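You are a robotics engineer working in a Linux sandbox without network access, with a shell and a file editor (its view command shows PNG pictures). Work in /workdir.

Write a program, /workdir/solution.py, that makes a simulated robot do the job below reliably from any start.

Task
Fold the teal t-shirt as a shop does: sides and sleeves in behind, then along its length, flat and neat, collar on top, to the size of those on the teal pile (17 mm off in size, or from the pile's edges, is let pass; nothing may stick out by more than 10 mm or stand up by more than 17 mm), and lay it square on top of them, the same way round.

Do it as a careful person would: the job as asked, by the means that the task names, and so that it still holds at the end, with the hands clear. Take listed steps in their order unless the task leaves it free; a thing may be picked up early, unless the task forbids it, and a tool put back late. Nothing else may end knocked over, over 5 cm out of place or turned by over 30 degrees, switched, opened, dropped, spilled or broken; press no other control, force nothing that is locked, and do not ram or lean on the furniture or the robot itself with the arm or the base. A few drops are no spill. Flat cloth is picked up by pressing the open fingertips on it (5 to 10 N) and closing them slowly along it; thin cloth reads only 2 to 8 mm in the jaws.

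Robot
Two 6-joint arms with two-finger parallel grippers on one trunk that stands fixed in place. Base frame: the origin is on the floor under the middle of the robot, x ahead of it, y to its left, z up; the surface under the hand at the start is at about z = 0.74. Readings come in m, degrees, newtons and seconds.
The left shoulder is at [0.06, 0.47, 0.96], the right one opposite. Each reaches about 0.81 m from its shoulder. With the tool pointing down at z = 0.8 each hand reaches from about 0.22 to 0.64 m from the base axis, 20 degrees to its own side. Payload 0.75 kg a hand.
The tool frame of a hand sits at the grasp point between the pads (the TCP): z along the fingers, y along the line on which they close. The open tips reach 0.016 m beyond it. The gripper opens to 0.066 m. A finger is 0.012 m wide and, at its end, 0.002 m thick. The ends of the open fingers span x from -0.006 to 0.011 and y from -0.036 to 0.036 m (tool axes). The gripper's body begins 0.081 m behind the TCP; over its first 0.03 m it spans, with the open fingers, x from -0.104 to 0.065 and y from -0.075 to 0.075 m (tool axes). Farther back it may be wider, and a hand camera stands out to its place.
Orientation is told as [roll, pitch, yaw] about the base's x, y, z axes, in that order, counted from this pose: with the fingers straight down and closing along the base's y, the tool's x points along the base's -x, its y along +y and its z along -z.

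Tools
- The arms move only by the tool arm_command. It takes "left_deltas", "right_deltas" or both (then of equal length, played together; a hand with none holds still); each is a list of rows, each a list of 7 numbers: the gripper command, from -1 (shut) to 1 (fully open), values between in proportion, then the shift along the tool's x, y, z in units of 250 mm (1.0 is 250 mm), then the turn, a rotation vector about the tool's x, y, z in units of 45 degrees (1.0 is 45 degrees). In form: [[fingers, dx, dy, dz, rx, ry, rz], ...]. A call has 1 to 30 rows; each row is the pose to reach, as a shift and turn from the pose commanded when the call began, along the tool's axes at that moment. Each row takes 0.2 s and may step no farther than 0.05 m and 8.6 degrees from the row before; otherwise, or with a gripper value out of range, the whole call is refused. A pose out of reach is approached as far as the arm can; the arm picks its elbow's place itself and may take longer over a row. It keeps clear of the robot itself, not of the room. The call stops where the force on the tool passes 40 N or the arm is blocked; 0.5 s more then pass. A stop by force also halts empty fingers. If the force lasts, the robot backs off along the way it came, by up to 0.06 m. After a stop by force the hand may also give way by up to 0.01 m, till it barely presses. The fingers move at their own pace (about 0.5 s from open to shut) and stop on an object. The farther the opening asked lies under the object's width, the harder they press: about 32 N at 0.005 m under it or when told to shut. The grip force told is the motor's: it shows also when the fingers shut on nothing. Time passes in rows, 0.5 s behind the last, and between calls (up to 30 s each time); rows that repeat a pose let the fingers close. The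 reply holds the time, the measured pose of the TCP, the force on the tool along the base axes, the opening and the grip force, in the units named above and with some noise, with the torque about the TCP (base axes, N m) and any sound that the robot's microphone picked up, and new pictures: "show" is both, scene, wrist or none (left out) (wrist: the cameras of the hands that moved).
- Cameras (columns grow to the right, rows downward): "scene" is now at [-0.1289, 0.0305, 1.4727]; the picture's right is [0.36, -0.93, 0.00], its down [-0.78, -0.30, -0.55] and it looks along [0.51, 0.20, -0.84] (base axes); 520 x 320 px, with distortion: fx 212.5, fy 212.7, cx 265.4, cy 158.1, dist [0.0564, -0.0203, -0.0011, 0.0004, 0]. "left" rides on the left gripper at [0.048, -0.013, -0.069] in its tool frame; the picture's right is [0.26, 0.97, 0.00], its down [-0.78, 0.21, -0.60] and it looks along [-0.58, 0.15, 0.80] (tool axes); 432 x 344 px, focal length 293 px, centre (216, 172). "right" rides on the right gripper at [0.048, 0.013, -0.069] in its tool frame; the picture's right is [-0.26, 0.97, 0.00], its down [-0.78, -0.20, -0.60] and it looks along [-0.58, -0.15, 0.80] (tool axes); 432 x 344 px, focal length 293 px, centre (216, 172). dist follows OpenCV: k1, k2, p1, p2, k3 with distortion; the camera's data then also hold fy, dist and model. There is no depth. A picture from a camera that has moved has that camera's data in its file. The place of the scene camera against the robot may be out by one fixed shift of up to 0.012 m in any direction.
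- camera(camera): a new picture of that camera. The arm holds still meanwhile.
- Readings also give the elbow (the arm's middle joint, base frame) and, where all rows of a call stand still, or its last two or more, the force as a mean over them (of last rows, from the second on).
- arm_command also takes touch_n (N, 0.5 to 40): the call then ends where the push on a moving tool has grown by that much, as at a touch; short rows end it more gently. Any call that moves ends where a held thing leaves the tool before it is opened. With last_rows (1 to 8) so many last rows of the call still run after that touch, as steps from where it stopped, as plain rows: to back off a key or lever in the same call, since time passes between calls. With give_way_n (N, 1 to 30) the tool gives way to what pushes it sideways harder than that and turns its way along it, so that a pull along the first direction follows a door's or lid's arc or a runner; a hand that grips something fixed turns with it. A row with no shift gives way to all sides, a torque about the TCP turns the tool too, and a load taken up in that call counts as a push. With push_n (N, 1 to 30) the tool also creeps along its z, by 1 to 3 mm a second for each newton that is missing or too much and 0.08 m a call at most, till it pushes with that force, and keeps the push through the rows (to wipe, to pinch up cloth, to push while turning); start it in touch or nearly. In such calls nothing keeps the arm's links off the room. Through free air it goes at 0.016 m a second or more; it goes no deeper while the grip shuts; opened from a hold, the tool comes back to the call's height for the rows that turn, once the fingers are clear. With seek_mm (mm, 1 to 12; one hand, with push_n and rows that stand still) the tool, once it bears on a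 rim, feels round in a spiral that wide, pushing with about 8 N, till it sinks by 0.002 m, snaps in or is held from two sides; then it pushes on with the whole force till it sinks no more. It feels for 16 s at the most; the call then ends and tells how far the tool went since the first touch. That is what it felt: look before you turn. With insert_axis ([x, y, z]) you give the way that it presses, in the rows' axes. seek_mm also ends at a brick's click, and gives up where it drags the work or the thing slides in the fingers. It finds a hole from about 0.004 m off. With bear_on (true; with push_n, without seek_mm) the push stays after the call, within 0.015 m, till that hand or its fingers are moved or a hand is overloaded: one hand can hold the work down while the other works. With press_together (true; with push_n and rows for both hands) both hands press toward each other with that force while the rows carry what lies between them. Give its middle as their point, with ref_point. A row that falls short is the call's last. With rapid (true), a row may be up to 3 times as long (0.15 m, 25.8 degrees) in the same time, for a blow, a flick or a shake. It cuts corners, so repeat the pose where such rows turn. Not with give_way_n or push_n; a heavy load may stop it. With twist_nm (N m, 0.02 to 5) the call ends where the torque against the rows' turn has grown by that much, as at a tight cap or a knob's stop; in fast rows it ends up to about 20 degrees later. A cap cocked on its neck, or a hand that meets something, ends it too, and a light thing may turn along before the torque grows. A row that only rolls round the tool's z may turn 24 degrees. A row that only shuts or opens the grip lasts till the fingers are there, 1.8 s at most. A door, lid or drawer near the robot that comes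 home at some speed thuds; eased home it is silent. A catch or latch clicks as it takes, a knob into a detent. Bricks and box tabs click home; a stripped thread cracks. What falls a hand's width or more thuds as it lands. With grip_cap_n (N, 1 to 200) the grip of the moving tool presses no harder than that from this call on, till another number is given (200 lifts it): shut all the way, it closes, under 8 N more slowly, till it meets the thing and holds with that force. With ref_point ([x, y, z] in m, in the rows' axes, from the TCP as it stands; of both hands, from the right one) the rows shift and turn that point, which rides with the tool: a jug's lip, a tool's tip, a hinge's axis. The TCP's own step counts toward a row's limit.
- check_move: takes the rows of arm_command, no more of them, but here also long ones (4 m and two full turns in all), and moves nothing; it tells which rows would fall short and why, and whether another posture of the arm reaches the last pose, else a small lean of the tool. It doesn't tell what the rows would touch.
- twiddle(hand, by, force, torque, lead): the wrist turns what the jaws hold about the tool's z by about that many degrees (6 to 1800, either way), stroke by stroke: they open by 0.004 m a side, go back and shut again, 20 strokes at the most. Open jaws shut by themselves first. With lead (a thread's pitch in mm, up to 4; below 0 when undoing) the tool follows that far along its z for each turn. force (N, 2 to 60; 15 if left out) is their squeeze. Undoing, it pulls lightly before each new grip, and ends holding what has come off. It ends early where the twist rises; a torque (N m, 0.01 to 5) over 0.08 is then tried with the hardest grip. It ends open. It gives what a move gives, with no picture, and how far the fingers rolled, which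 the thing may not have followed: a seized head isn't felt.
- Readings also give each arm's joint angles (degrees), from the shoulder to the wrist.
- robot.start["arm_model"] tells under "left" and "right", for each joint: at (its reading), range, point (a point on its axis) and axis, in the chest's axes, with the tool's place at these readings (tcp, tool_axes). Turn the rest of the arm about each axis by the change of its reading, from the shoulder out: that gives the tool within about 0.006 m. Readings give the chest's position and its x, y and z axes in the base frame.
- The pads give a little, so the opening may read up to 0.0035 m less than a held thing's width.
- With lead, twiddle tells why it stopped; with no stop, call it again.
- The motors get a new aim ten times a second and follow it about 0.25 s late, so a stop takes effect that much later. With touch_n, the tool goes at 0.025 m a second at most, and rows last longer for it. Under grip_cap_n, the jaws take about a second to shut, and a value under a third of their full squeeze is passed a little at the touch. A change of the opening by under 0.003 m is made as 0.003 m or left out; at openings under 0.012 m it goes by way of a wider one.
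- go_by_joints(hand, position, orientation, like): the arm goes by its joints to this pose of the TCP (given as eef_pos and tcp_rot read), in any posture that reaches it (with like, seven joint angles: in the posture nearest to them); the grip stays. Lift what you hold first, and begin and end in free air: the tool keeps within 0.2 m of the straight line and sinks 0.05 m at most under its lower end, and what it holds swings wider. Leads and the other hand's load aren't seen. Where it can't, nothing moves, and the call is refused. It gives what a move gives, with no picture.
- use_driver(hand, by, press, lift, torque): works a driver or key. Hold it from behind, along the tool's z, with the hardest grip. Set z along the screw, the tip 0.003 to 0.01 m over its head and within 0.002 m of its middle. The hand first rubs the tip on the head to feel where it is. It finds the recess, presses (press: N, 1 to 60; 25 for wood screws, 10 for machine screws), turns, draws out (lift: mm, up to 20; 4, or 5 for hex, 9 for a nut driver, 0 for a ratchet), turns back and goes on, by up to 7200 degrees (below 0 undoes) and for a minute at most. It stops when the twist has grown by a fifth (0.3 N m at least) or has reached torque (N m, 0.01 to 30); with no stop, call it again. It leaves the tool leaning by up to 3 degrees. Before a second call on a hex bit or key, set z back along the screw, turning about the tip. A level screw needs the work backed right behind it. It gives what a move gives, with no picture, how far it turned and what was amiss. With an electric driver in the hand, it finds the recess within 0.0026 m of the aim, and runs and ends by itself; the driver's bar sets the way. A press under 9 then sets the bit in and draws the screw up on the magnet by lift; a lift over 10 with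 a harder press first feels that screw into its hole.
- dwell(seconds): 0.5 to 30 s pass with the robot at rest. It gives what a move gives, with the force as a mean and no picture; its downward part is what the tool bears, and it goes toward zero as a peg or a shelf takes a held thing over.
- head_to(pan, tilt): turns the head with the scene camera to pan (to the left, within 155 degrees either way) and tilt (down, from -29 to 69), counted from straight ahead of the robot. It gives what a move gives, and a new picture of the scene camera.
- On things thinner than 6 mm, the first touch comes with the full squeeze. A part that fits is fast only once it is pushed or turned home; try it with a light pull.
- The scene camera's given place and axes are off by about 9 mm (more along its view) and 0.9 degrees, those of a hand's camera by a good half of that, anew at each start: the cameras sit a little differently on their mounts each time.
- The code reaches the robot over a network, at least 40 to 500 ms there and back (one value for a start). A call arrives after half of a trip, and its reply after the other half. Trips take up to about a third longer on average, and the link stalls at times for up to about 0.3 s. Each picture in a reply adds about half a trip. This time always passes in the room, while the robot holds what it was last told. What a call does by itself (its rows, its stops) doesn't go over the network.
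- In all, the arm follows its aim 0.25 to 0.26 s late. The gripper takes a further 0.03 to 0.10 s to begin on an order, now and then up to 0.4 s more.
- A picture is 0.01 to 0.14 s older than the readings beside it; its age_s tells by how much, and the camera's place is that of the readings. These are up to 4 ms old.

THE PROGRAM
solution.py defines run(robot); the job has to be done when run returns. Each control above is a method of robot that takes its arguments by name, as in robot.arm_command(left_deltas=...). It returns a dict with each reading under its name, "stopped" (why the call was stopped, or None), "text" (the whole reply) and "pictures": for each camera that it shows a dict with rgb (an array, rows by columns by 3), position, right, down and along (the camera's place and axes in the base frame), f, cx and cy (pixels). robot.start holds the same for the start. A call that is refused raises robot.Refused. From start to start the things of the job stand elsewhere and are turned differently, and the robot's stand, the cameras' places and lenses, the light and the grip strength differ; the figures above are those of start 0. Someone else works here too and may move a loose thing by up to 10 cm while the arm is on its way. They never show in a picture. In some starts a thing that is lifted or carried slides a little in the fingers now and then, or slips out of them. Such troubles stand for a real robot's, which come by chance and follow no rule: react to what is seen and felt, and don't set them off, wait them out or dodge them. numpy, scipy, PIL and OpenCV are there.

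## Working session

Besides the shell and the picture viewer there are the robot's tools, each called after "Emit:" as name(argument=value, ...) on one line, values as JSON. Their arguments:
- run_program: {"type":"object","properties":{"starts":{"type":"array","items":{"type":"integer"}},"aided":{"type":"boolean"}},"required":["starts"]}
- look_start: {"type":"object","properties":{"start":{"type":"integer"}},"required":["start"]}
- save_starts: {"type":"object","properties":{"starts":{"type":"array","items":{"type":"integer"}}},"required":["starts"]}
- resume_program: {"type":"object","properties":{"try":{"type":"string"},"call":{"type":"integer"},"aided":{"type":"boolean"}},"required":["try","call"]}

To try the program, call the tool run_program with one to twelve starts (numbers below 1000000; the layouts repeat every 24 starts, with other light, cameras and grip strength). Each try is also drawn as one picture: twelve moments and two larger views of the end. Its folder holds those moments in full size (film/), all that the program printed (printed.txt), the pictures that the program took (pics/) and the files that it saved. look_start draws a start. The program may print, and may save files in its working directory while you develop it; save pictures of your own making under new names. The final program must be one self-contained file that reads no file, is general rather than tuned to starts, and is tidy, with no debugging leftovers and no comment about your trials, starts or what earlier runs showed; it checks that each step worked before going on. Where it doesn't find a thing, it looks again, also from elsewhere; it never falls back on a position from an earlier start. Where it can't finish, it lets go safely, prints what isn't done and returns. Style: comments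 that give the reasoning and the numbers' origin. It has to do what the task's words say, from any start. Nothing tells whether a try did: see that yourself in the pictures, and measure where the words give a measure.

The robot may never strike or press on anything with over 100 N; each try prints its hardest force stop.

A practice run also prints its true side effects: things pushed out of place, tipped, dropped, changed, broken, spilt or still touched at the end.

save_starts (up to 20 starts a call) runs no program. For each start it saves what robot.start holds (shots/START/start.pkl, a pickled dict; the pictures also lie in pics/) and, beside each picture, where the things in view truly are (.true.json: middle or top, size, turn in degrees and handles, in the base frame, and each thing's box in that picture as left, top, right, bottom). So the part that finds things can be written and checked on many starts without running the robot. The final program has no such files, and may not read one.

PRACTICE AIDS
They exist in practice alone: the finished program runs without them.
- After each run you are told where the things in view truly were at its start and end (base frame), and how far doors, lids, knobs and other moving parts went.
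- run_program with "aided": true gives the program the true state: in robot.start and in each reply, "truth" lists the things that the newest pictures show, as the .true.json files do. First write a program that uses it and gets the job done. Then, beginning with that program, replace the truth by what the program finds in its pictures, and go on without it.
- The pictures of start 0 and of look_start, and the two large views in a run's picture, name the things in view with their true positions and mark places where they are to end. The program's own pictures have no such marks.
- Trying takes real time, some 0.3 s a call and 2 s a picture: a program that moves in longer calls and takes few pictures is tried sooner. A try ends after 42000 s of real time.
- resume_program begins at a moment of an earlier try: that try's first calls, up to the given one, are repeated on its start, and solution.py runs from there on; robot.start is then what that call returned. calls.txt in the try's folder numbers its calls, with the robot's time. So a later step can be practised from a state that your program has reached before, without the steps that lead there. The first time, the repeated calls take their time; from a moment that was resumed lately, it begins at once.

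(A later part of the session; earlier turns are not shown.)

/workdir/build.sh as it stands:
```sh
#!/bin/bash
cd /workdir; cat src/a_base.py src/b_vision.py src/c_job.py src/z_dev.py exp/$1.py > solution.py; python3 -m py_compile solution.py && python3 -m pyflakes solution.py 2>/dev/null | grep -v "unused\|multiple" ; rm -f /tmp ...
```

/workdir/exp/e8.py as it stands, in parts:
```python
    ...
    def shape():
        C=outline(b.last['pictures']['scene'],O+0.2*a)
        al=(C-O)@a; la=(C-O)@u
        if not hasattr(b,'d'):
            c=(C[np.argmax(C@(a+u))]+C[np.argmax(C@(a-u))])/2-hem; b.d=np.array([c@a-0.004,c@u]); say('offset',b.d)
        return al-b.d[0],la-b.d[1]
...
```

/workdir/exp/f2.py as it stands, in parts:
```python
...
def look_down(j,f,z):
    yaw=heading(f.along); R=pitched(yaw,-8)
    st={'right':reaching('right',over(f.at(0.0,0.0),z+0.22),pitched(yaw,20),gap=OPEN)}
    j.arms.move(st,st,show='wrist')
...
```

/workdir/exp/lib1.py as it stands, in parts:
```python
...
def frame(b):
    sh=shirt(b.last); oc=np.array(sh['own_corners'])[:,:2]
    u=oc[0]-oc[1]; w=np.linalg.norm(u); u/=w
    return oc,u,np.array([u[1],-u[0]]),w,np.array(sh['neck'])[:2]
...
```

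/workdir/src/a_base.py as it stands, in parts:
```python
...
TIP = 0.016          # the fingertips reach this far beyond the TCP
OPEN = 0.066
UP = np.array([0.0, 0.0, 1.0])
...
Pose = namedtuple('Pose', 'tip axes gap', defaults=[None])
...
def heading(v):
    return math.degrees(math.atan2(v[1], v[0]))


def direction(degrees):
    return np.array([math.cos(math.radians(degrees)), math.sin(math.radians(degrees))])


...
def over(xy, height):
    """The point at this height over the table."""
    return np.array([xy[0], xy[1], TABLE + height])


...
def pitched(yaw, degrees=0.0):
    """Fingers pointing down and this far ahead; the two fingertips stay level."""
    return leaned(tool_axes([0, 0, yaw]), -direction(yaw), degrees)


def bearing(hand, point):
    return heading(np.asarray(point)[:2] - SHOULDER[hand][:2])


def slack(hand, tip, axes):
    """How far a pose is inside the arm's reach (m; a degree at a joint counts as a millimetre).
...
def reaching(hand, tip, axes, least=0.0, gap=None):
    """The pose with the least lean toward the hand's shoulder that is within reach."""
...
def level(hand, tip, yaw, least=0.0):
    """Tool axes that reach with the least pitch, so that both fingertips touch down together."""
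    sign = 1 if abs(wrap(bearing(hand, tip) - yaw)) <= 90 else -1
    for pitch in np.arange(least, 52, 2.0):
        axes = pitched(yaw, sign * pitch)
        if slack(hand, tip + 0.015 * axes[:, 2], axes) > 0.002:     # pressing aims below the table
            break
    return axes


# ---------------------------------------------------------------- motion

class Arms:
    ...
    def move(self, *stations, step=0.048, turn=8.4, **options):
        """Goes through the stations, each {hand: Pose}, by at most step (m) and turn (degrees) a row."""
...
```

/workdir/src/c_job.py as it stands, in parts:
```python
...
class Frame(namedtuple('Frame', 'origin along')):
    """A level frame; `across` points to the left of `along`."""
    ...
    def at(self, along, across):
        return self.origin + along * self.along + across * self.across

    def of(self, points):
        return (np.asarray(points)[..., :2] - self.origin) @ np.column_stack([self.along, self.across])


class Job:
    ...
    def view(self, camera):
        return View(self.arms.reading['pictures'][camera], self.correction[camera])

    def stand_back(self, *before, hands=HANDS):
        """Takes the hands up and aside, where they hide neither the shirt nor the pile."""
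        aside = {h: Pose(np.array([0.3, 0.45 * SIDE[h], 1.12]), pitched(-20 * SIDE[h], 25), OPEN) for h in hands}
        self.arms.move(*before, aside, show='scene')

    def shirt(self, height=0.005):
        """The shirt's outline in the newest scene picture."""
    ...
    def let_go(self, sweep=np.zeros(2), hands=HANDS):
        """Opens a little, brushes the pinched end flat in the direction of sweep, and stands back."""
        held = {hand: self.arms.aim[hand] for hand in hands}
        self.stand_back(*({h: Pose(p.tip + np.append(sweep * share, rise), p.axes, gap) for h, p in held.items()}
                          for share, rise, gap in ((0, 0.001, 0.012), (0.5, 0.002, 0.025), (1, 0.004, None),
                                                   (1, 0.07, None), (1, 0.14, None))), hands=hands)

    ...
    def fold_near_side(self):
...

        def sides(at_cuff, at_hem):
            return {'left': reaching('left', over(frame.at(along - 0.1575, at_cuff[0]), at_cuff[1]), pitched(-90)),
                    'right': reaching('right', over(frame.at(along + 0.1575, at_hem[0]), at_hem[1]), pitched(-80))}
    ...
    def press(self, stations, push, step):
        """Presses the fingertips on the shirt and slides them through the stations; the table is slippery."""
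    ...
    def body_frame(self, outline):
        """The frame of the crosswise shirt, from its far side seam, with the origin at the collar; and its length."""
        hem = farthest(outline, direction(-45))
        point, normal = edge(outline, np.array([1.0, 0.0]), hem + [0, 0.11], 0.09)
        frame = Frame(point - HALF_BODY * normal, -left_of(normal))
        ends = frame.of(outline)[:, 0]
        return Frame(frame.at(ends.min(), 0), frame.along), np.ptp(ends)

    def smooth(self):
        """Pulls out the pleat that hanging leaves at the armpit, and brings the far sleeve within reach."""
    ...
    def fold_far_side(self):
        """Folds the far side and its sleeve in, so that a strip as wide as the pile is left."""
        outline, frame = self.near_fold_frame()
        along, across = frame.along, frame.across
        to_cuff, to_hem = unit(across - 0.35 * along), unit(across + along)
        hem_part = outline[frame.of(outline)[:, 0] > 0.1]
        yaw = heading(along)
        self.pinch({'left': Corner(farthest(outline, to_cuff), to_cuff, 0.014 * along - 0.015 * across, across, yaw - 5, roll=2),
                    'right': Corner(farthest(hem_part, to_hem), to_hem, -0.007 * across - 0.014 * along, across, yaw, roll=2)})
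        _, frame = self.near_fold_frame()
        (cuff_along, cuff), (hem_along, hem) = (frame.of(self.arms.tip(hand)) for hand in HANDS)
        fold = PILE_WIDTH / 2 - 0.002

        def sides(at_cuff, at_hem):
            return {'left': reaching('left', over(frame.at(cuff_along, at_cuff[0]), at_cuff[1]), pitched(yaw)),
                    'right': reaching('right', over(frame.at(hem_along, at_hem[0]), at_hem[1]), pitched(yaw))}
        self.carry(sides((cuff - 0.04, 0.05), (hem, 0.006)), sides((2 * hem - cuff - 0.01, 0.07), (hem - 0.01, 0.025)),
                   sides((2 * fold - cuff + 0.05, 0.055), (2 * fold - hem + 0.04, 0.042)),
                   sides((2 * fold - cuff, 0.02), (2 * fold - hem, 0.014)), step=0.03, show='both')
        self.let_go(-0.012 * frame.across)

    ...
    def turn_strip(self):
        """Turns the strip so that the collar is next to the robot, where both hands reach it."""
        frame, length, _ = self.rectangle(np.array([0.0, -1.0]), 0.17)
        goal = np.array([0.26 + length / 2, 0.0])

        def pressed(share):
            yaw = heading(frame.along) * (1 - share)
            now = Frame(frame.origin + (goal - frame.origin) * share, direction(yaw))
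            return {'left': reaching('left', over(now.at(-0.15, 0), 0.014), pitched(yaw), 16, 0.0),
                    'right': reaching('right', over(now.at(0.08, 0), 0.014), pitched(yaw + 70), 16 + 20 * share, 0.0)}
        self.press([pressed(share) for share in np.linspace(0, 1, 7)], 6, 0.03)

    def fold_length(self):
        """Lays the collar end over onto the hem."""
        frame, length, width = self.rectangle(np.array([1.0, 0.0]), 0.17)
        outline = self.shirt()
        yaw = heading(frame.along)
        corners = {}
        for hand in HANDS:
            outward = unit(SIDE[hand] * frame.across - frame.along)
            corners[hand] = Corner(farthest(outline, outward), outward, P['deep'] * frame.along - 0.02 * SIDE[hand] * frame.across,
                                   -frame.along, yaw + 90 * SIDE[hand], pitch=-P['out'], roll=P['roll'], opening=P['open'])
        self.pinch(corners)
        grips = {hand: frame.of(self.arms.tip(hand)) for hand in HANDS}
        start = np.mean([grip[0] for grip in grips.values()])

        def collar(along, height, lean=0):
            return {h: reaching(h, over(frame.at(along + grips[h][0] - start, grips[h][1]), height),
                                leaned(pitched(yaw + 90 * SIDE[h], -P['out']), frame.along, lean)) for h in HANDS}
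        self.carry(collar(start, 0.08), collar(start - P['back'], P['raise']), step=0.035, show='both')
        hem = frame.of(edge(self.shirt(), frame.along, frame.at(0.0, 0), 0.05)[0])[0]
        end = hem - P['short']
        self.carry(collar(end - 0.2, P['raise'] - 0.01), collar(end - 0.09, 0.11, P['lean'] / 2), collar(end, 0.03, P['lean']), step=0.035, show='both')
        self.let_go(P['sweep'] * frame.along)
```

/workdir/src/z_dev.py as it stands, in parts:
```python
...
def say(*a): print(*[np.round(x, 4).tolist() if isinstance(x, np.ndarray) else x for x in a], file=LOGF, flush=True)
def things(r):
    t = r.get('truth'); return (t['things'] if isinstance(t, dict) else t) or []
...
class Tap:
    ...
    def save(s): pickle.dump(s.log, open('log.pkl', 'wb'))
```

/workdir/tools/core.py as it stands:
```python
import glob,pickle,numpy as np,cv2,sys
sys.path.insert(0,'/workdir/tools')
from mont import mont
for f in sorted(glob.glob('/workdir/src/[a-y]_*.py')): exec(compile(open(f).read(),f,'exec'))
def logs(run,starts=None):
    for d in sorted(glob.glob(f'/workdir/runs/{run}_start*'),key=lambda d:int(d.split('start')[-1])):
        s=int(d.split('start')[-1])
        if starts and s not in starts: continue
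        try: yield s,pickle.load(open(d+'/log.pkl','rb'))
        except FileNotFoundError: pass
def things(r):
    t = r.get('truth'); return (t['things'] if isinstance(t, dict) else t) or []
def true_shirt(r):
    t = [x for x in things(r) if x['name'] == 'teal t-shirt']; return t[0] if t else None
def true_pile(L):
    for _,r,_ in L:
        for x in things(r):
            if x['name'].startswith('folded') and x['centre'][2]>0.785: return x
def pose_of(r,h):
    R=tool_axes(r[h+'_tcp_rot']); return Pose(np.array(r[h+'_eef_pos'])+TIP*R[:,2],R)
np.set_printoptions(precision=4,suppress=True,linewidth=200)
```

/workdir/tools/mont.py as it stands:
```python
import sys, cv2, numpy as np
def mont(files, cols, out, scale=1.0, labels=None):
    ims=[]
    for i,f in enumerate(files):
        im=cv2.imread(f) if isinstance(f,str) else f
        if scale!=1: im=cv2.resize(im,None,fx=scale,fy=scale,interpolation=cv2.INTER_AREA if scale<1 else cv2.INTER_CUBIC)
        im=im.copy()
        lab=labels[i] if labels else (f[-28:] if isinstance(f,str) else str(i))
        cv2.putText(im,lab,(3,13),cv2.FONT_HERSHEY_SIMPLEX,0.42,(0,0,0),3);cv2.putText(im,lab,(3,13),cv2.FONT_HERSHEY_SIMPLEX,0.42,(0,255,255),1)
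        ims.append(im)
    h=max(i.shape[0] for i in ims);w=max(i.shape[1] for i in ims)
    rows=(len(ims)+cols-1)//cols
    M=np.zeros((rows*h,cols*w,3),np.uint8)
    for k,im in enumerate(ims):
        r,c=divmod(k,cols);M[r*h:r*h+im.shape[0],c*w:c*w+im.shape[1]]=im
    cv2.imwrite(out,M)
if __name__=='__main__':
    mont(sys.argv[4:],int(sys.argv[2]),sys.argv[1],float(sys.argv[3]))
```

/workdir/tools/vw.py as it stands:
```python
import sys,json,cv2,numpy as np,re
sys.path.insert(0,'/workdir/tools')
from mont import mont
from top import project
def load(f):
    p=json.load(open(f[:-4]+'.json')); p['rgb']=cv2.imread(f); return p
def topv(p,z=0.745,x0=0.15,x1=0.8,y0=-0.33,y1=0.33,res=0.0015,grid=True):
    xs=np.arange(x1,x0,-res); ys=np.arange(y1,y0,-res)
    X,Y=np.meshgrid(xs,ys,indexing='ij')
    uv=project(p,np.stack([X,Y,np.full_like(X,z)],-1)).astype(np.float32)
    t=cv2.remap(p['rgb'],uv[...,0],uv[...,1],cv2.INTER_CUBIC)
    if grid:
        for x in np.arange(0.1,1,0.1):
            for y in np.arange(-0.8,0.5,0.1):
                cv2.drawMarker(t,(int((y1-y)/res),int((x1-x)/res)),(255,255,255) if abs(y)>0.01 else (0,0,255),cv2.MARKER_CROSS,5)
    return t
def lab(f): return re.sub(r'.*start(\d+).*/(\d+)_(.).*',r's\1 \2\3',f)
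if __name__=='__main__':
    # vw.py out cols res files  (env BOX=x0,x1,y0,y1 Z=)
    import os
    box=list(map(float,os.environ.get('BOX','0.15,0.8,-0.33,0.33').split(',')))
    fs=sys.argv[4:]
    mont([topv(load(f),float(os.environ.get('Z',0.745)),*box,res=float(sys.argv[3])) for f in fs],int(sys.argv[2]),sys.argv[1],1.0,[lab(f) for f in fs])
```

View /workdir/v/a.png

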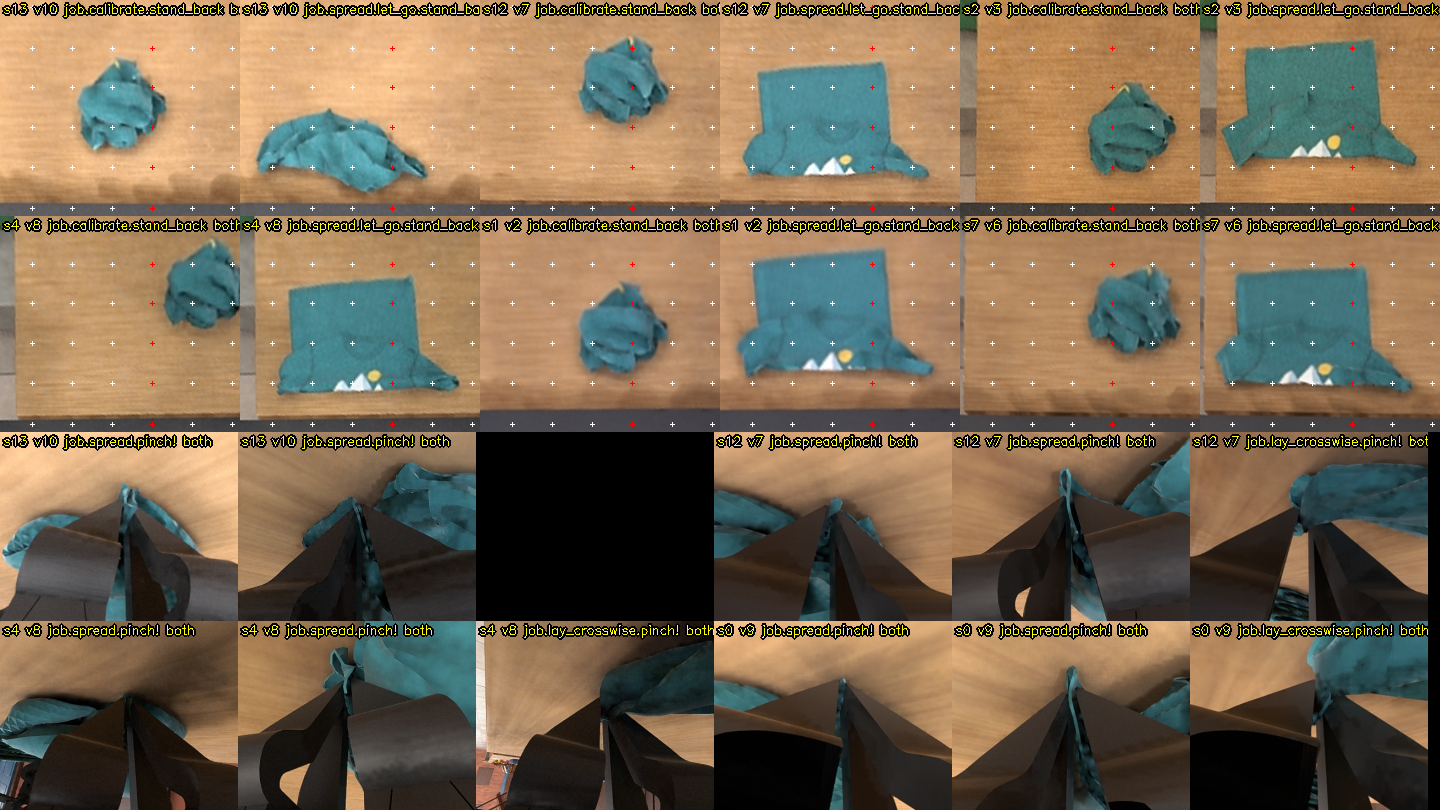

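```bash
cd /workdir && CROP=60,20,340,230 python3 tools/pics.py v/a.png 6 0.92 024 's:lay_crosswise.carry' 0,6,8,10,15,4,1,7,9,12
```

```text
(no output)
```

View /workdir/v/a.png

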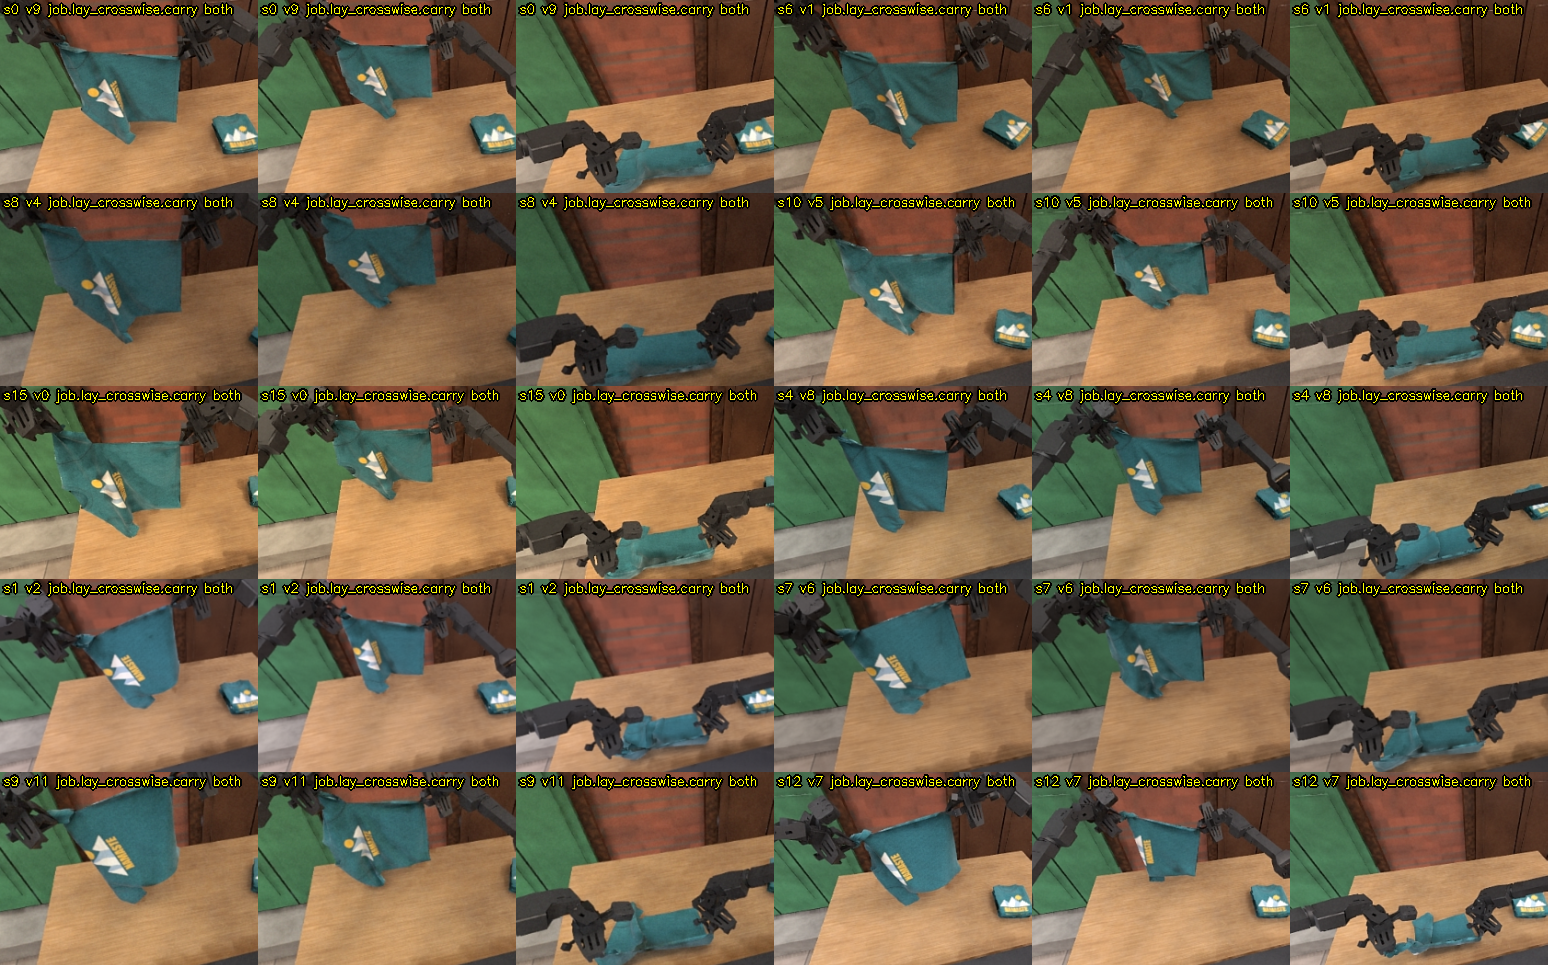

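```bash
cd /workdir && cat > /tmp/q4.py <<'E'
exec(open('/workdir/tools/core.py').read())
for s,L in logs(sys.argv[1]):
    out=[]
    for t,r,c in L:
        if 'lay_crosswise.carry' in t and true_shirt(r):
            T=true_shirt(r); a=pose_of(r,'left').tip; oc=np.array(T['own_corners'])
            out.append(f"neck{np.round(1000*(T['neck']-a)).astype(int).tolist()} fc{np.round(1000*(oc[3]-a)).astype(int).tolist()}")
            g=np.round(1000*np.linalg.norm(oc[2]-a))
    if out: print(s,open(f'/workdir/runs/{sys.argv[1]}_start{s}/log.txt').readline().split()[1],g,' | '.join(out))
E
python3 /tmp/q4.py 024; python3 /tmp/q4.py 023 | cut -c1-60; sed -n '/^\[17\]/,/^\[18\]/p' runs/024_start2/log.txt | cut -c1-330;  sed -n '/^\[26\]/,$p' runs/024_start4/log.txt | cut -c1-200
```

```text
0 9 15.0 neck[59, 53, -221] fc[10, -42, -451] | neck[48, 68, -236] fc[27, -55, -450] | neck[73, 71, -180] fc[322, 4, -181]
1 2 21.0 neck[50, -86, -165] fc[30, -131, -384] | neck[52, -27, -206] fc[23, -1, -433] | neck[98, -28, -177] fc[311, 0, -176]
2 3 28.0 neck[153, 163, -34] fc[76, 411, -29]
4 8 12.0 neck[62, -20, -216] fc[-9, -13, -444] | neck[43, 16, -233] fc[-41, -15, -452] | neck[81, 62, -182] fc[320, -31, -181]
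6 1 9.0 neck[-7, 50, -251] fc[-11, -66, -463] | neck[8, 40, -256] fc[48, -92, -458] | neck[100, 71, -185] fc[349, -11, -182]
7 6 12.0 neck[65, -75, -169] fc[27, -121, -388] | neck[26, 50, -254] fc[9, -65, -453] | neck[105, 59, -182] fc[341, -42, -178]
8 4 12.0 neck[44, 47, -256] fc[-6, -76, -472] | neck[62, 51, -255] fc[20, -74, -454] | neck[109, 82, -178] fc[353, -8, -175]
9 11 17.0 neck[34, -109, -147] fc[24, -115, -381] | neck[14, 60, -251] fc[9, -81, -453] | neck[92, 55, -181] fc[333, -35, -182]
10 5 18.0 neck[48, 53, -250] fc[5, -59, -477] | neck[42, 72, -256] fc[21, -56, -458] | neck[109, 86, -179] fc[351, -9, -174]
12 7 4.0 neck[70, 3, -98] fc[49, -61, -350] | neck[103, -41, -125] fc[75, -67, -383] | neck[87, -26, -121] fc[293, -104, -174]
15 0 5.0 neck[8, 70, -238] fc[-35, -52, -458] | neck[51, 68, -240] fc[65, -64, -455] | neck[76, 81, -181] fc[324, 3, -182]
0 0 10.0 neck[68, -121, -166] fc[25, -101, -424] | neck[77, 
1 10 14.0 neck[51, 2, -228] fc[-19, -80, -441] | neck[50, 14
2 3 24.0 neck[55, 18, -233] fc[-14, -70, -429] | neck[44, 36
3 4 7.0 neck[37, 45, -244] fc[-25, -71, -454] | neck[58, 57,
4 5 14.0 neck[46, 54, -227] fc[-26, -49, -454] | neck[65, 63
5 8 16.0 neck[1, 64, -251] fc[-6, -50, -470] | neck[25, 59, 
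6 7 8.0 neck[42, -69, -209] fc[-7, -20, -439] | neck[63, 27,
7 11 11.0 neck[39, 40, -250] fc[-3, -49, -466] | neck[69, 36
8 6 13.0 neck[33, 61, -264] fc[-14, -50, -485] | neck[48, 50
9 9 5.0 neck[42, 0, -247] fc[-1, -63, -456] | neck[71, 19, -
11 1 24.0 neck[41, 35, -266] fc[-44, -82, -460] | neck[53, 4
14 2 29.0 neck[43, 30, -232] fc[-52, -20, -437] | neck[61, 2
[17] job.lay_crosswise.pinch both t=41.8 real=383  ['right hand out of reach, approached as far as the arm can: row 16 (row 16: the arm would meet the other arm; short by 0.039 m and 7.0 degrees)']
     left tip [0.3208, -0.1249, 0.8047] [0.1, -21.0, -66.6] err [1, 4, 23] F [-0.9, 4.6, 0.2] gap 0.066 
     right tip [0.5811, -0.062, 0.8232] [-0.3, -42.3, 25.1] err [-17, -38, 41] F [-1.1, -1.0, 0.9] gap 0.066 
     shirt [[0.59, 0.276, 0.742], [0.615, -0.039, 0.743], [0.332, -0.135, 0.741], [0.391, 0.317, 0.753]] [0.469, 0.07, 0.746] 0.775
  > corner_close_up left [0.315, -0.1395] -> [0.3135, -0.1317]
  > corner_close_up right [0.6125, -0.0305] -> [0.6123, -0.0417]
[18] job.lay_crosswise.pinch both t=43.2 real=384  ['right hand out of reach, approached as far as the arm can: row 1 (row 1: the arm would meet the other arm; short by 0.018 m and 2.0 degrees)']
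[26] job.smooth.press both t=79.2 real=1152  
     left tip [0.3509, 0.1881, 0.7556] [-0.1, 0.0, -49.9] err [-2, -1, 2] F [0.8, -0.3, 0.8] gap 0.0 
     right tip [0.3517, -0.0797, 0.7532] [-0.1, 0.6, 49.4] err [-1, -2, -1] F [0.0, -0.1, 0.0] gap 0.0 
     shirt [[0.5, -0.12, 0.742], [0.319, -0.117, 0.751], [0.37, 0.179, 0.745], [0.57, 0.139, 0.743]] [0.335, 0.234, 0.742] 0.775
[27] job.smooth.press! both t=81.5 real=1207  
     left tip [0.3516, 0.1893, 0.7464] [-0.1, -0.9, -50.8] err [-3, -11, -8] F [-0.1, -4.1, 8.3] gap 0.0 
     right tip [0.3524, -0.1243, 0.7432] [-0.1, -0.5, 50.3] err [-3, 9, -11] F [0.9, 4.3, 9.0] gap 0.0 
     shirt [[0.499, -0.165, 0.742], [0.337, -0.14, 0.759], [0.369, 0.179, 0.744], [0.57, 0.139, 0.743]] [0.335, 0.234, 0.742] 0.771
[28] job.smooth.press.stand_back both t=84.6 real=1235  
     left tip [0.3005, 0.4548, 1.1133] [-0.3, -22.9, -19.4] err [1, 5, -7] F [-0.1, -0.6, -1.3] gap 0.0655 
     right tip [0.3, -0.4566, 1.1115] [0.3, -23.2, 19.5] err [0, -7, -9] F [-0.3, 0.5, -2.0] gap 0.0659 
     shirt [[0.494, -0.173, 0.742], [0.337, -0.133, 0.755], [0.37, 0.187, 0.746], [0.57, 0.139, 0.742]] [0.333, 0.236, 0.742] 0.772
[29] job.fold_far_side.pinch both t=88.4 real=1242  
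     left tip [0.5657, 0.1383, 0.7692] [-6.1, -48.9, -90.2] err [-3, 16, -13] F [-3.9, 1.0, 1.0] gap 0.0655 
     right tip [0.4874, -0.1715, 0.7731] [-3.4, -0.9, -91.2] err [-1, -14, -9] F [-2.2, -1.5, -0.8] gap 0.0659 
     shirt [[0.494, -0.173, 0.742], [0.337, -0.133, 0.755], [0.37, 0.187, 0.746], [0.57, 0.139, 0.742]] [0.333, 0.236, 0.742] 0.772
  > corner_close_up left [0.5836, 0.136] -> None
TROUBLE a corner is not where it was seen
```

```bash
cd /workdir && python3 - <<'E'
s=open('src/a_base.py').read()
old=s[s.index("    for pitch in np.arange(least, 52, 2.0):"):s.index("# ---------------------------------------------------------------- motion")]
new='''    # Pressing aims some 15 mm beyond the table; of the pitches that reach there, max takes the first.
    return max((pitched(yaw, sign * pitch) for pitch in np.arange(least, 52, 2.0)),
               key=lambda axes: min(slack(hand, tip + 0.015 * axes[:, 2], axes), 0.002))


'''
s=s.replace(old,new)
open('src/a_base.py','w').write(s)
s=open('src/c_job.py').read()
s=s.replace("0.014 * along - 0.015 * across, across, yaw - 5, roll=2)","0.012 * along - 0.016 * across, across, yaw + 22, roll=2)")
s=s.replace("""        def sides(at_cuff, at_hem):
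            return {'left': reaching('left', over(frame.at(cuff_along, at_cuff[0]), at_cuff[1]), pitched(yaw)),""","""        def sides(at_cuff, at_hem, twist):
            return {'left': reaching('left', over(frame.at(cuff_along, at_cuff[0]), at_cuff[1]), pitched(yaw + twist)),""")
s=s.replace("""sides((cuff - 0.04, 0.05), (hem, 0.006)), sides((2 * hem - cuff - 0.01, 0.07), (hem - 0.01, 0.025)),
                   sides((2 * fold - cuff + 0.05, 0.055), (2 * fold - hem + 0.04, 0.042)),
                   sides((2 * fold - cuff, 0.02), (2 * fold - hem, 0.014)),""","""sides((cuff - 0.04, 0.05), (hem, 0.006), 15), sides((2 * hem - cuff - 0.01, 0.07), (hem - 0.01, 0.025), 0),
                   sides((2 * fold - cuff + 0.05, 0.055), (2 * fold - hem + 0.04, 0.042), -10),
                   sides((2 * fold - cuff, 0.02), (2 * fold - hem, 0.014), -15),""")
s=s.replace("self.stand_back(*({h: Pose(p.tip + np.append(sweep * share, rise), p.axes, gap) for h, p in held.items()}","self.stand_back(*({h: reaching(h, p.tip + np.append(sweep * share, rise), p.axes, gap=gap) for h, p in held.items()}")
old=s[s.index("        goal = np.array([0.26 + length / 2, 0.0])"):s.index("    def fold_length")]
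new='''        goal = np.array([0.26, 0.005]) + direction(-10) * length / 2

        def pressed(share):
            yaw = heading(frame.along) + (-10 - heading(frame.along)) * share
            now = Frame(frame.origin + (goal - frame.origin) * share, direction(yaw))
            return {'left': reaching('left', over(now.at(-0.15, 0), 0.014), pitched(yaw), 16, 0.0),
                    'right': reaching('right', over(now.at(0.13, 0), 0.014), pitched(yaw + 70), 12 + 24 * share, 0.0)}
        self.press([pressed(share) for share in np.linspace(0, 1, 7)], 6, 0.03)

'''
s=s.replace(old,new)
s=s.replace('''    def stand_back(self,''','''    def look_down(self, place, height):
        """The right hand's view from 0.3 m straight above; the hand is turned round, as its camera looks ahead."""
        axes = pitched(bearing('right', place) - 150, -25)
        camera = axes @ np.array([0.048, 0.013, -0.069 - TIP])
        station = {'right': Pose(over(place, height + 0.3) - camera, axes, OPEN)}
        self.arms.move(station, station, show='wrist')
        return self.view('right')

    def stand_back(self,''')
open('src/c_job.py','w').write(s)
s=open('src/z_dev.py').read()
s+='''
import glob
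def resumed(robot,run):
    for d in glob.glob(f'/workdir/runs/{run}_start*'):
        if f"t={robot.start['time_s']} " not in open(d+'/log.txt').read(): continue
        for i,(t,r,c) in enumerate(pickle.load(open(d+'/log.pkl','rb'))):
            if r['time_s']==robot.start['time_s'] and np.allclose(r['left_eef_pos'],robot.start['left_eef_pos'],atol=0.0006) and np.allclose(r['right_eef_pos'],robot.start['right_eef_pos'],atol=0.0006):
                j=Job(robot); j.correction,p=pickle.load(open(d+'/state.pkl','rb')); j.pile=Frame(*p)
                pickle.dump((j.correction,tuple(j.pile)),open('state.pkl','wb'))
                if c: j.arms.aim.update({h:Pose(*p) for h,p in c.items()})
                j.arms.reading=r
                return j,int(d.split('start')[-1]),t
def tell(j,tag=''):
    r=j.arms.reading; T=true_shirt(r); p=[x for x in things(r) if x['name'].startswith('fold') and x['centre'][2]>0.785]
    if T and p:
        f=Frame(np.array(p[0]['centre'][:2]),direction(p[0]['yaw']+90)); c=np.array(T['corners'])
        say('TELL',tag,p[0]['centre'],p[0]['yaw'],np.round(1000*np.c_[f.of(c),c[:,2]-0.802]).astype(int).tolist(),T['top_z'])
def _spy(name):
    f=getattr(Job,name)
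    def wrapped(self,*a,**k):
        r=f(self,*a,**k); say('  >',name,*[x for x in a if isinstance(x,str)],*([a[1].place] if name=='corner_close_up' else []),'->',short(r)); return r
    setattr(Job,name,wrapped)
def short(r):
    if isinstance(r,Frame): return f"F({r.origin[0]:.3f},{r.origin[1]:.3f},{heading(r.along):.1f})"
    if isinstance(r,tuple): return ' '.join(short(x) for x in r)
    return str(np.round(r,4)) if isinstance(r,(float,np.ndarray)) else str(r)
for n in ('corner_close_up','rectangle','body_frame'): _spy(n)
def run(robot):
    t=Tap(robot)
    try: job(t)
    except Trouble as e: say('TROUBLE',e); print('TROUBLE',e)
    finally: t.save()
'''
open('src/z_dev.py','w').write(s)
E
cat > exp/f3.py <<'E'
P=dict(deep=0.006,out=12,roll=4,open=0.04,back=0.04,short=0.0,lean=20,sweep=0.02,span=0.33,tilt=0.0,pull=0.035,push=6); P['raise']=0.24
def job(robot):
    j,s,t=resumed(robot,'024'); say('variant',s,t)
    if s==0:
        pile=Frame(np.array([0.447,-0.392]),direction(-4)); h='right'
        j.look_down(pile.origin,0.085); tell(j,'before')
        c=np.array([-0.026,0.012])
        for d,turn,push in (((0.026,-0.012),-8,3),((0,0),20,3),((0,0),-20,3),((0,0.025),0,3),((0,-0.025),0,3),((0.025,0),0,3),((-0.025,0),0,3)):
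            def pressed(c,a): p=over(pile.at(*c),0.09); return {h:Pose(p,pitched(-4+a),OPEN)}
            j.arms.move({h:Pose(over(pile.at(*c),0.16),pitched(-4),OPEN)},pressed(c,0))
            j.arms.move(*[pressed(c,0)]*4,pressed(c+d,turn),pressed(c+d,turn),step=0.01,turn=5,push_n=push,show='wrist'); c=c+d
            j.arms.move({h:Pose(j.arms.aim[h].tip+0.06*UP,j.arms.aim[h].axes)})
            j.look_down(pile.origin,0.085); tell(j,f'{d} {turn}')
        return
    j.smooth(); f,l=j.body_frame(j.shirt())
    if l<0.43: j.smooth(); j.body_frame(j.shirt())
    j.look_down(np.array([0.38,0.05]),0.1); j.stand_back()
E
./build.sh f3; grep -n "fold_near_side.let_go\|look_down" runs/024_start{0,4,7,9}/log.txt | cut -c1-110
```

```text
runs/024_start0/log.txt:100:[25] job.fold_near_side.let_go.stand_back both t=82.9 real=1040  
runs/024_start0/log.txt:188:[45] job.look_down right t=154.5 real=1844  
runs/024_start0/log.txt:229:[57] job.look_down right t=193.6 real=2330  
runs/024_start4/log.txt:100:[25] job.fold_near_side.let_go.stand_back both t=76.2 real=1145  
runs/024_start7/log.txt:100:[25] job.fold_near_side.let_go.stand_back both t=69.2 real=918  
runs/024_start9/log.txt:100:[25] job.fold_near_side.let_go.stand_back both t=71.4 real=951  
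runs/024_start9/log.txt:232:[55] job.look_down right t=155.7 real=1907  
```

Emit:
resume_program(try="024_start7", call=25, aided=true)

```text
start 7: the program ran to its end; ended at 85 s after 5 calls; force stops 0; side effects: none; picture: runs/025_start7/film.png
truly, at the start (base frame, m): teal t-shirt middle [0.464, -0.069, 0.768], its own corners (two of the hem, then the upper outer ends) [[0.412, -0.03, 0.742], [0.407, -0.121, 0.742], [0.425, -0.158, 0.741], [0.454, 0.023, 0.741]], the middle of its top edge [0.549, -0.125, 0.742], 20% lying open; folded teal t-shirt middle [0.427, -0.647, 0.792], turned -112.0 degrees; folded teal t-shirt middle [0.426, -0.655, 0.771], turned -110.0 degrees; folded teal t-shirt middle [0.433, -0.649, 0.75], turned -113.0 degrees
truly, at the end (base frame, m): teal t-shirt middle [0.382, 0.028, 0.745], its own corners (two of the hem, then the upper outer ends) [[0.498, -0.207, 0.742], [0.327, -0.181, 0.752], [0.403, 0.167, 0.751], [0.593, 0.127, 0.748]], the middle of its top edge [0.354, 0.222, 0.742], 74% lying open; folded teal t-shirt middle [0.427, -0.647, 0.792], turned -112.0 degrees; folded teal t-shirt middle [0.426, -0.655, 0.771], turned -110.0 degrees
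```

Emit:
resume_program(try="024_start0", call=57, aided=true)

```text
start 0: the program ran to its end; ended at 292 s after 29 calls; force stops 0; side effects: none; picture: runs/026_start0/film.png
truly, at the start (base frame, m): teal t-shirt middle [0.423, 0.073, 0.768], its own corners (two of the hem, then the upper outer ends) [[0.37, 0.112, 0.742], [0.367, 0.02, 0.742], [0.386, -0.016, 0.741], [0.41, 0.166, 0.741]], the middle of its top edge [0.51, 0.02, 0.742], 21% lying open; folded teal t-shirt middle [0.45, -0.392, 0.792], turned -94.0 degrees
truly, at the end (base frame, m): teal t-shirt middle [0.424, -0.374, 0.812], its own corners (two of the hem, then the upper outer ends) [[0.519, -0.299, 0.814], [0.514, -0.402, 0.811], [0.466, -0.346, 0.81], [0.45, -0.319, 0.814]], the middle of its top edge [0.533, -0.382, 0.804], 29% lying open; folded teal t-shirt middle [0.447, -0.392, 0.792], turned -94.0 degrees; folded teal t-shirt middle [0.453, -0.401, 0.771], turned -93.0 degrees; folded teal t-shirt middle [0.458, -0.397, 0.75], turned -95.0 degrees
```

```bash
cd /workdir; ls -la --time-style=full-iso runs/02[5-9]*/log.txt
```

```text
-rw-r--r-- 1 agent agent 1988 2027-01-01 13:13:27.006671390 +0000 runs/025_start7/log.txt
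-rw-r--r-- 1 agent agent 9000 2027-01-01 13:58:19.278784946 +0000 runs/026_start0/log.txt
```

```bash
cd /workdir; cat runs/025_start7/log.txt | cut -c1-170; grep "TELL\|press\|!" runs/026_start0/log.txt | cut -c1-170; python3 tools/pics.py v/a.png 4 0.8 026 'r:look_down'; BOX=0.18,0.70,-0.28,0.30 python3 tools/pics.py v/b.png 6 1.0 025 'top:stand_back,r:look_down'; python3 -c "
import cv2,numpy as np
a=cv2.imread('/workdir/v/a.png');b=cv2.imread('/workdir/v/b.png')[:,:1400];w=max(a.shape[1],b.shape[1])
cv2.imwrite('/workdir/v/a.png',np.vstack([np.pad(x,((0,0),(0,w-x.shape[1]),(0,0))) for x in (a,b)]))"
```

```text
variant 7 job.fold_near_side.let_go.stand_back both
  > body_frame -> F(0.352,0.253,-91.1) 0.4069
[1] job.smooth.press both t=72.3 real=4  
     left tip [0.3605, 0.1972, 0.7525] [-0.6, -0.2, -49.4] err [0, -1, -1] F [-0.1, 0.4, 0.0] gap 0.0 
     right tip [0.3577, -0.093, 0.7532] [-0.4, 0.1, 49.7] err [2, 1, -1] F [0.5, 0.8, 1.2] gap 0.0 
     shirt [[0.505, -0.143, 0.742], [0.297, -0.146, 0.752], [0.402, 0.185, 0.748], [0.592, 0.129, 0.746]] [0.359, 0.233, 0.742] 0.773
[2] job.smooth.press! both t=74.7 real=26  
     left tip [0.3621, 0.1953, 0.743] [-0.4, -1.3, -49.4] err [7, -5, -11] F [2.4, -2.6, 7.6] gap 0.0 
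     right tip [0.355, -0.1468, 0.7412] [-0.2, -1.1, 50.6] err [0, 13, -13] F [0.3, 5.0, 8.2] gap 0.0 
     shirt [[0.499, -0.201, 0.742], [0.327, -0.177, 0.755], [0.404, 0.182, 0.748], [0.593, 0.129, 0.746]] [0.358, 0.231, 0.742] 0.772
[3] job.smooth.press.stand_back both t=77.6 real=37  
     left tip [0.2959, 0.4461, 1.1134] [-0.4, -23.3, -20.4] err [-4, -4, -7] F [-0.1, -1.4, -2.7] gap 0.066 
     right tip [0.3037, -0.4553, 1.1133] [0.0, -22.9, 19.5] err [4, -5, -7] F [-0.8, 0.3, -1.0] gap 0.0658 
     shirt [[0.498, -0.207, 0.742], [0.327, -0.181, 0.752], [0.403, 0.167, 0.751], [0.593, 0.127, 0.748]] [0.354, 0.222, 0.742] 0.771
  > body_frame -> F(0.362,0.243,-93.1) 0.446
[4] job.look_down right t=81.4 real=41  
     right tip [0.3761, 0.0315, 1.0286] [-1.0, 23.1, -92.6] err [9, -11, -14] F [-1.6, -3.4, -2.6] gap 0.0658 
     shirt [[0.498, -0.207, 0.742], [0.327, -0.181, 0.752], [0.403, 0.167, 0.751], [0.593, 0.127, 0.748]] [0.354, 0.222, 0.742] 0.771
[5] job.stand_back both t=85.0 real=44  
     left tip [0.2958, 0.4462, 1.1162] [-0.5, -23.5, -20.4] err [-4, -4, -4] F [0.0, -1.4, -0.4] gap 0.066 
     right tip [0.3024, -0.4546, 1.1195] [-0.3, -23.9, 19.2] err [2, -5, -1] F [0.6, -0.7, 1.7] gap 0.0658 
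     shirt [[0.498, -0.207, 0.742], [0.327, -0.181, 0.752], [0.403, 0.167, 0.751], [0.593, 0.127, 0.748]] [0.354, 0.222, 0.742] 0.771
TELL before [0.447, -0.392, 0.792] -94.0 [[-135, 93, 8], [-108, -90, 11], [83, -81, 14], [55, 126, -17]] 0.839
[3] job! right t=205.7 real=69  
TELL (0.026, -0.012) -8 [0.447, -0.392, 0.792] -94.0 [[-131, 93, 4], [-108, -90, 11], [83, -88, 7], [55, 125, -17]] 0.837
[7] job! right t=219.2 real=144  
TELL (0, 0) 20 [0.447, -0.392, 0.792] -94.0 [[-131, 93, 4], [-108, -90, 11], [83, -88, 7], [55, 125, -17]] 0.837
[11] job! right t=233.2 real=205  
TELL (0, 0) -20 [0.447, -0.392, 0.792] -94.0 [[-131, 94, 4], [-108, -90, 11], [83, -88, 7], [55, 125, -17]] 0.837
[15] job! right t=246.0 real=270  
TELL (0, 0.025) 0 [0.447, -0.392, 0.792] -94.0 [[-134, 93, 10], [-108, -89, 12], [83, -83, 12], [55, 125, -19]] 0.837
[19] job! right t=259.3 real=348  
TELL (0, -0.025) 0 [0.447, -0.392, 0.792] -94.0 [[-134, 93, 10], [-108, -89, 12], [83, -84, 12], [55, 125, -19]] 0.837
[23] job! right t=272.7 real=376  
TELL (0.025, 0) 0 [0.447, -0.392, 0.792] -94.0 [[-134, 93, 11], [-108, -90, 12], [83, -84, 11], [55, 125, -19]] 0.837
[27] job! right t=286.2 real=407  
TELL (-0.025, 0) 0 [0.447, -0.392, 0.792] -94.0 [[-134, 93, 10], [-108, -90, 12], [83, -84, 13], [55, 125, -19]] 0.837
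```

View /workdir/v/a.png

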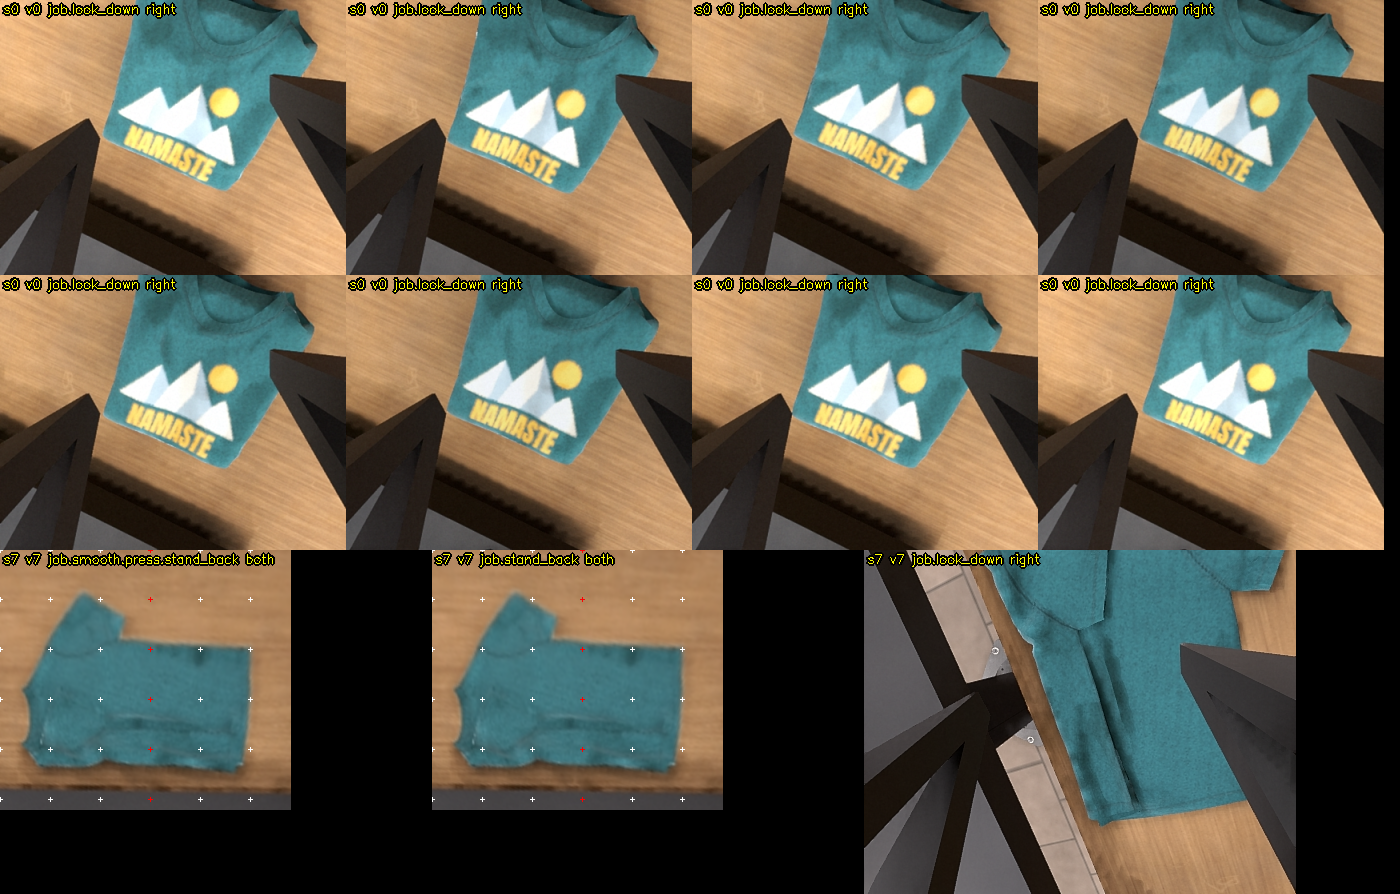

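```bash
cd /workdir; sed -n '/^\[3\]/,/^\[4\]/p;/^\[15\]/,/^\[16\]/p' runs/026_start0/log.txt | grep tip| cut -c1-150; cat > /tmp/q5.py <<'E'
exec(open('/workdir/tools/core.py').read())
for s,L in logs('024',[0]):
    p=true_pile(L); f=Frame(np.array(p['centre'][:2]),direction(p['yaw']+90))
    c,pp=pickle.load(open(f'/workdir/runs/024_start{s}/state.pkl','rb')); print('pile est',f.of(pp[0]),heading(pp[1])-heading(f.along))
    for i,(t,r,c) in enumerate(L):
        if 'transport' in t:
            T=true_shirt(r); q=pose_of(r,'right').tip
            print(i,t[4:],np.round(1000*np.r_[f.of(q),q[2]-0.74]).astype(int),np.round(1000*np.c_[f.of(np.array(T['corners'])),np.array(T['corners'])[:,2]-0.74]).astype(int).tolist() if T else '', np.round(1000*f.of(T['centre'])) if T else '')
E
python3 /tmp/q5.py; python3 tools/pics.py v/b.png 6 0.55 024 'r:transport' 0;  CROP=250,40,470,220 python3 tools/pics.py v/a.png 6 1.05 024 's:transport' 0; python3 -c "
import cv2,numpy as np
a=cv2.imread('/workdir/v/a.png');b=cv2.imread('/workdir/v/b.png');w=max(a.shape[1],b.shape[1])
cv2.imwrite('/workdir/v/a.png',np.vstack([np.pad(x,((0,0),(0,w-x.shape[1]),(0,0))) for x in (a,b)]))"
```

```text
     right tip [0.4395, -0.3915, 0.8128] [-0.6, 0.9, -11.2] err [-7, 0, -17] F [-3.5, 0.6, 0.2] gap 0.0658 
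     right tip [0.4453, -0.3702, 0.8156] [-0.3, 0.4, -4.2] err [-3, -3, -14] F [-1.7, -1.2, 0.6] gap 0.0658 
pile est [0.001  0.0002] 1.4987835718428486
47 transport.press right [-80 367  31] [[-148, 285, 13], [55, 283, 25], [41, 476, 2], [-148, 471, 16]] [-50. 377.]
48 transport.press! right [202 143  17] [[81, 235, 22], [149, 68, 9], [341, 140, 20], [246, 320, 2]] [204. 188.]
49 transport.press.stand_back right [-148  -70  372] [[78, 238, 13], [144, 66, 9], [338, 134, 21], [249, 316, 2]] [202. 187.]
50 transport.pinch right [148  67  82] [[78, 238, 13], [144, 66, 9], [338, 134, 21], [249, 316, 2]] [202. 187.]
51 transport.pinch right [154  72  29] [[78, 238, 13], [144, 66, 9], [338, 134, 21], [249, 316, 2]] [202. 187.]
52 transport.pinch right [152  72  18] [[78, 238, 13], [144, 66, 7], [338, 134, 21], [249, 316, 2]] [202. 187.]
53 transport.pinch! right [151  73  10] [[76, 239, 11], [148, 67, 0], [324, 113, 24], [249, 313, 2]] [197. 181.]
54 transport.carry right [  7 -17 159] [[-58, 111, 59], [9, -26, 148], [150, -40, 57], [126, 155, 15]] [56. 61.]
55 transport.carry right [-98 -85  86] [[-138, 93, 71], [-93, -94, 75], [79, -82, 77], [52, 126, 46]] [-28.  15.]
56 transport.let_go.stand_back right [-147  -68  370] [[-138, 93, 70], [-111, -90, 73], [80, -82, 76], [52, 126, 45]] [-28.  16.]
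```

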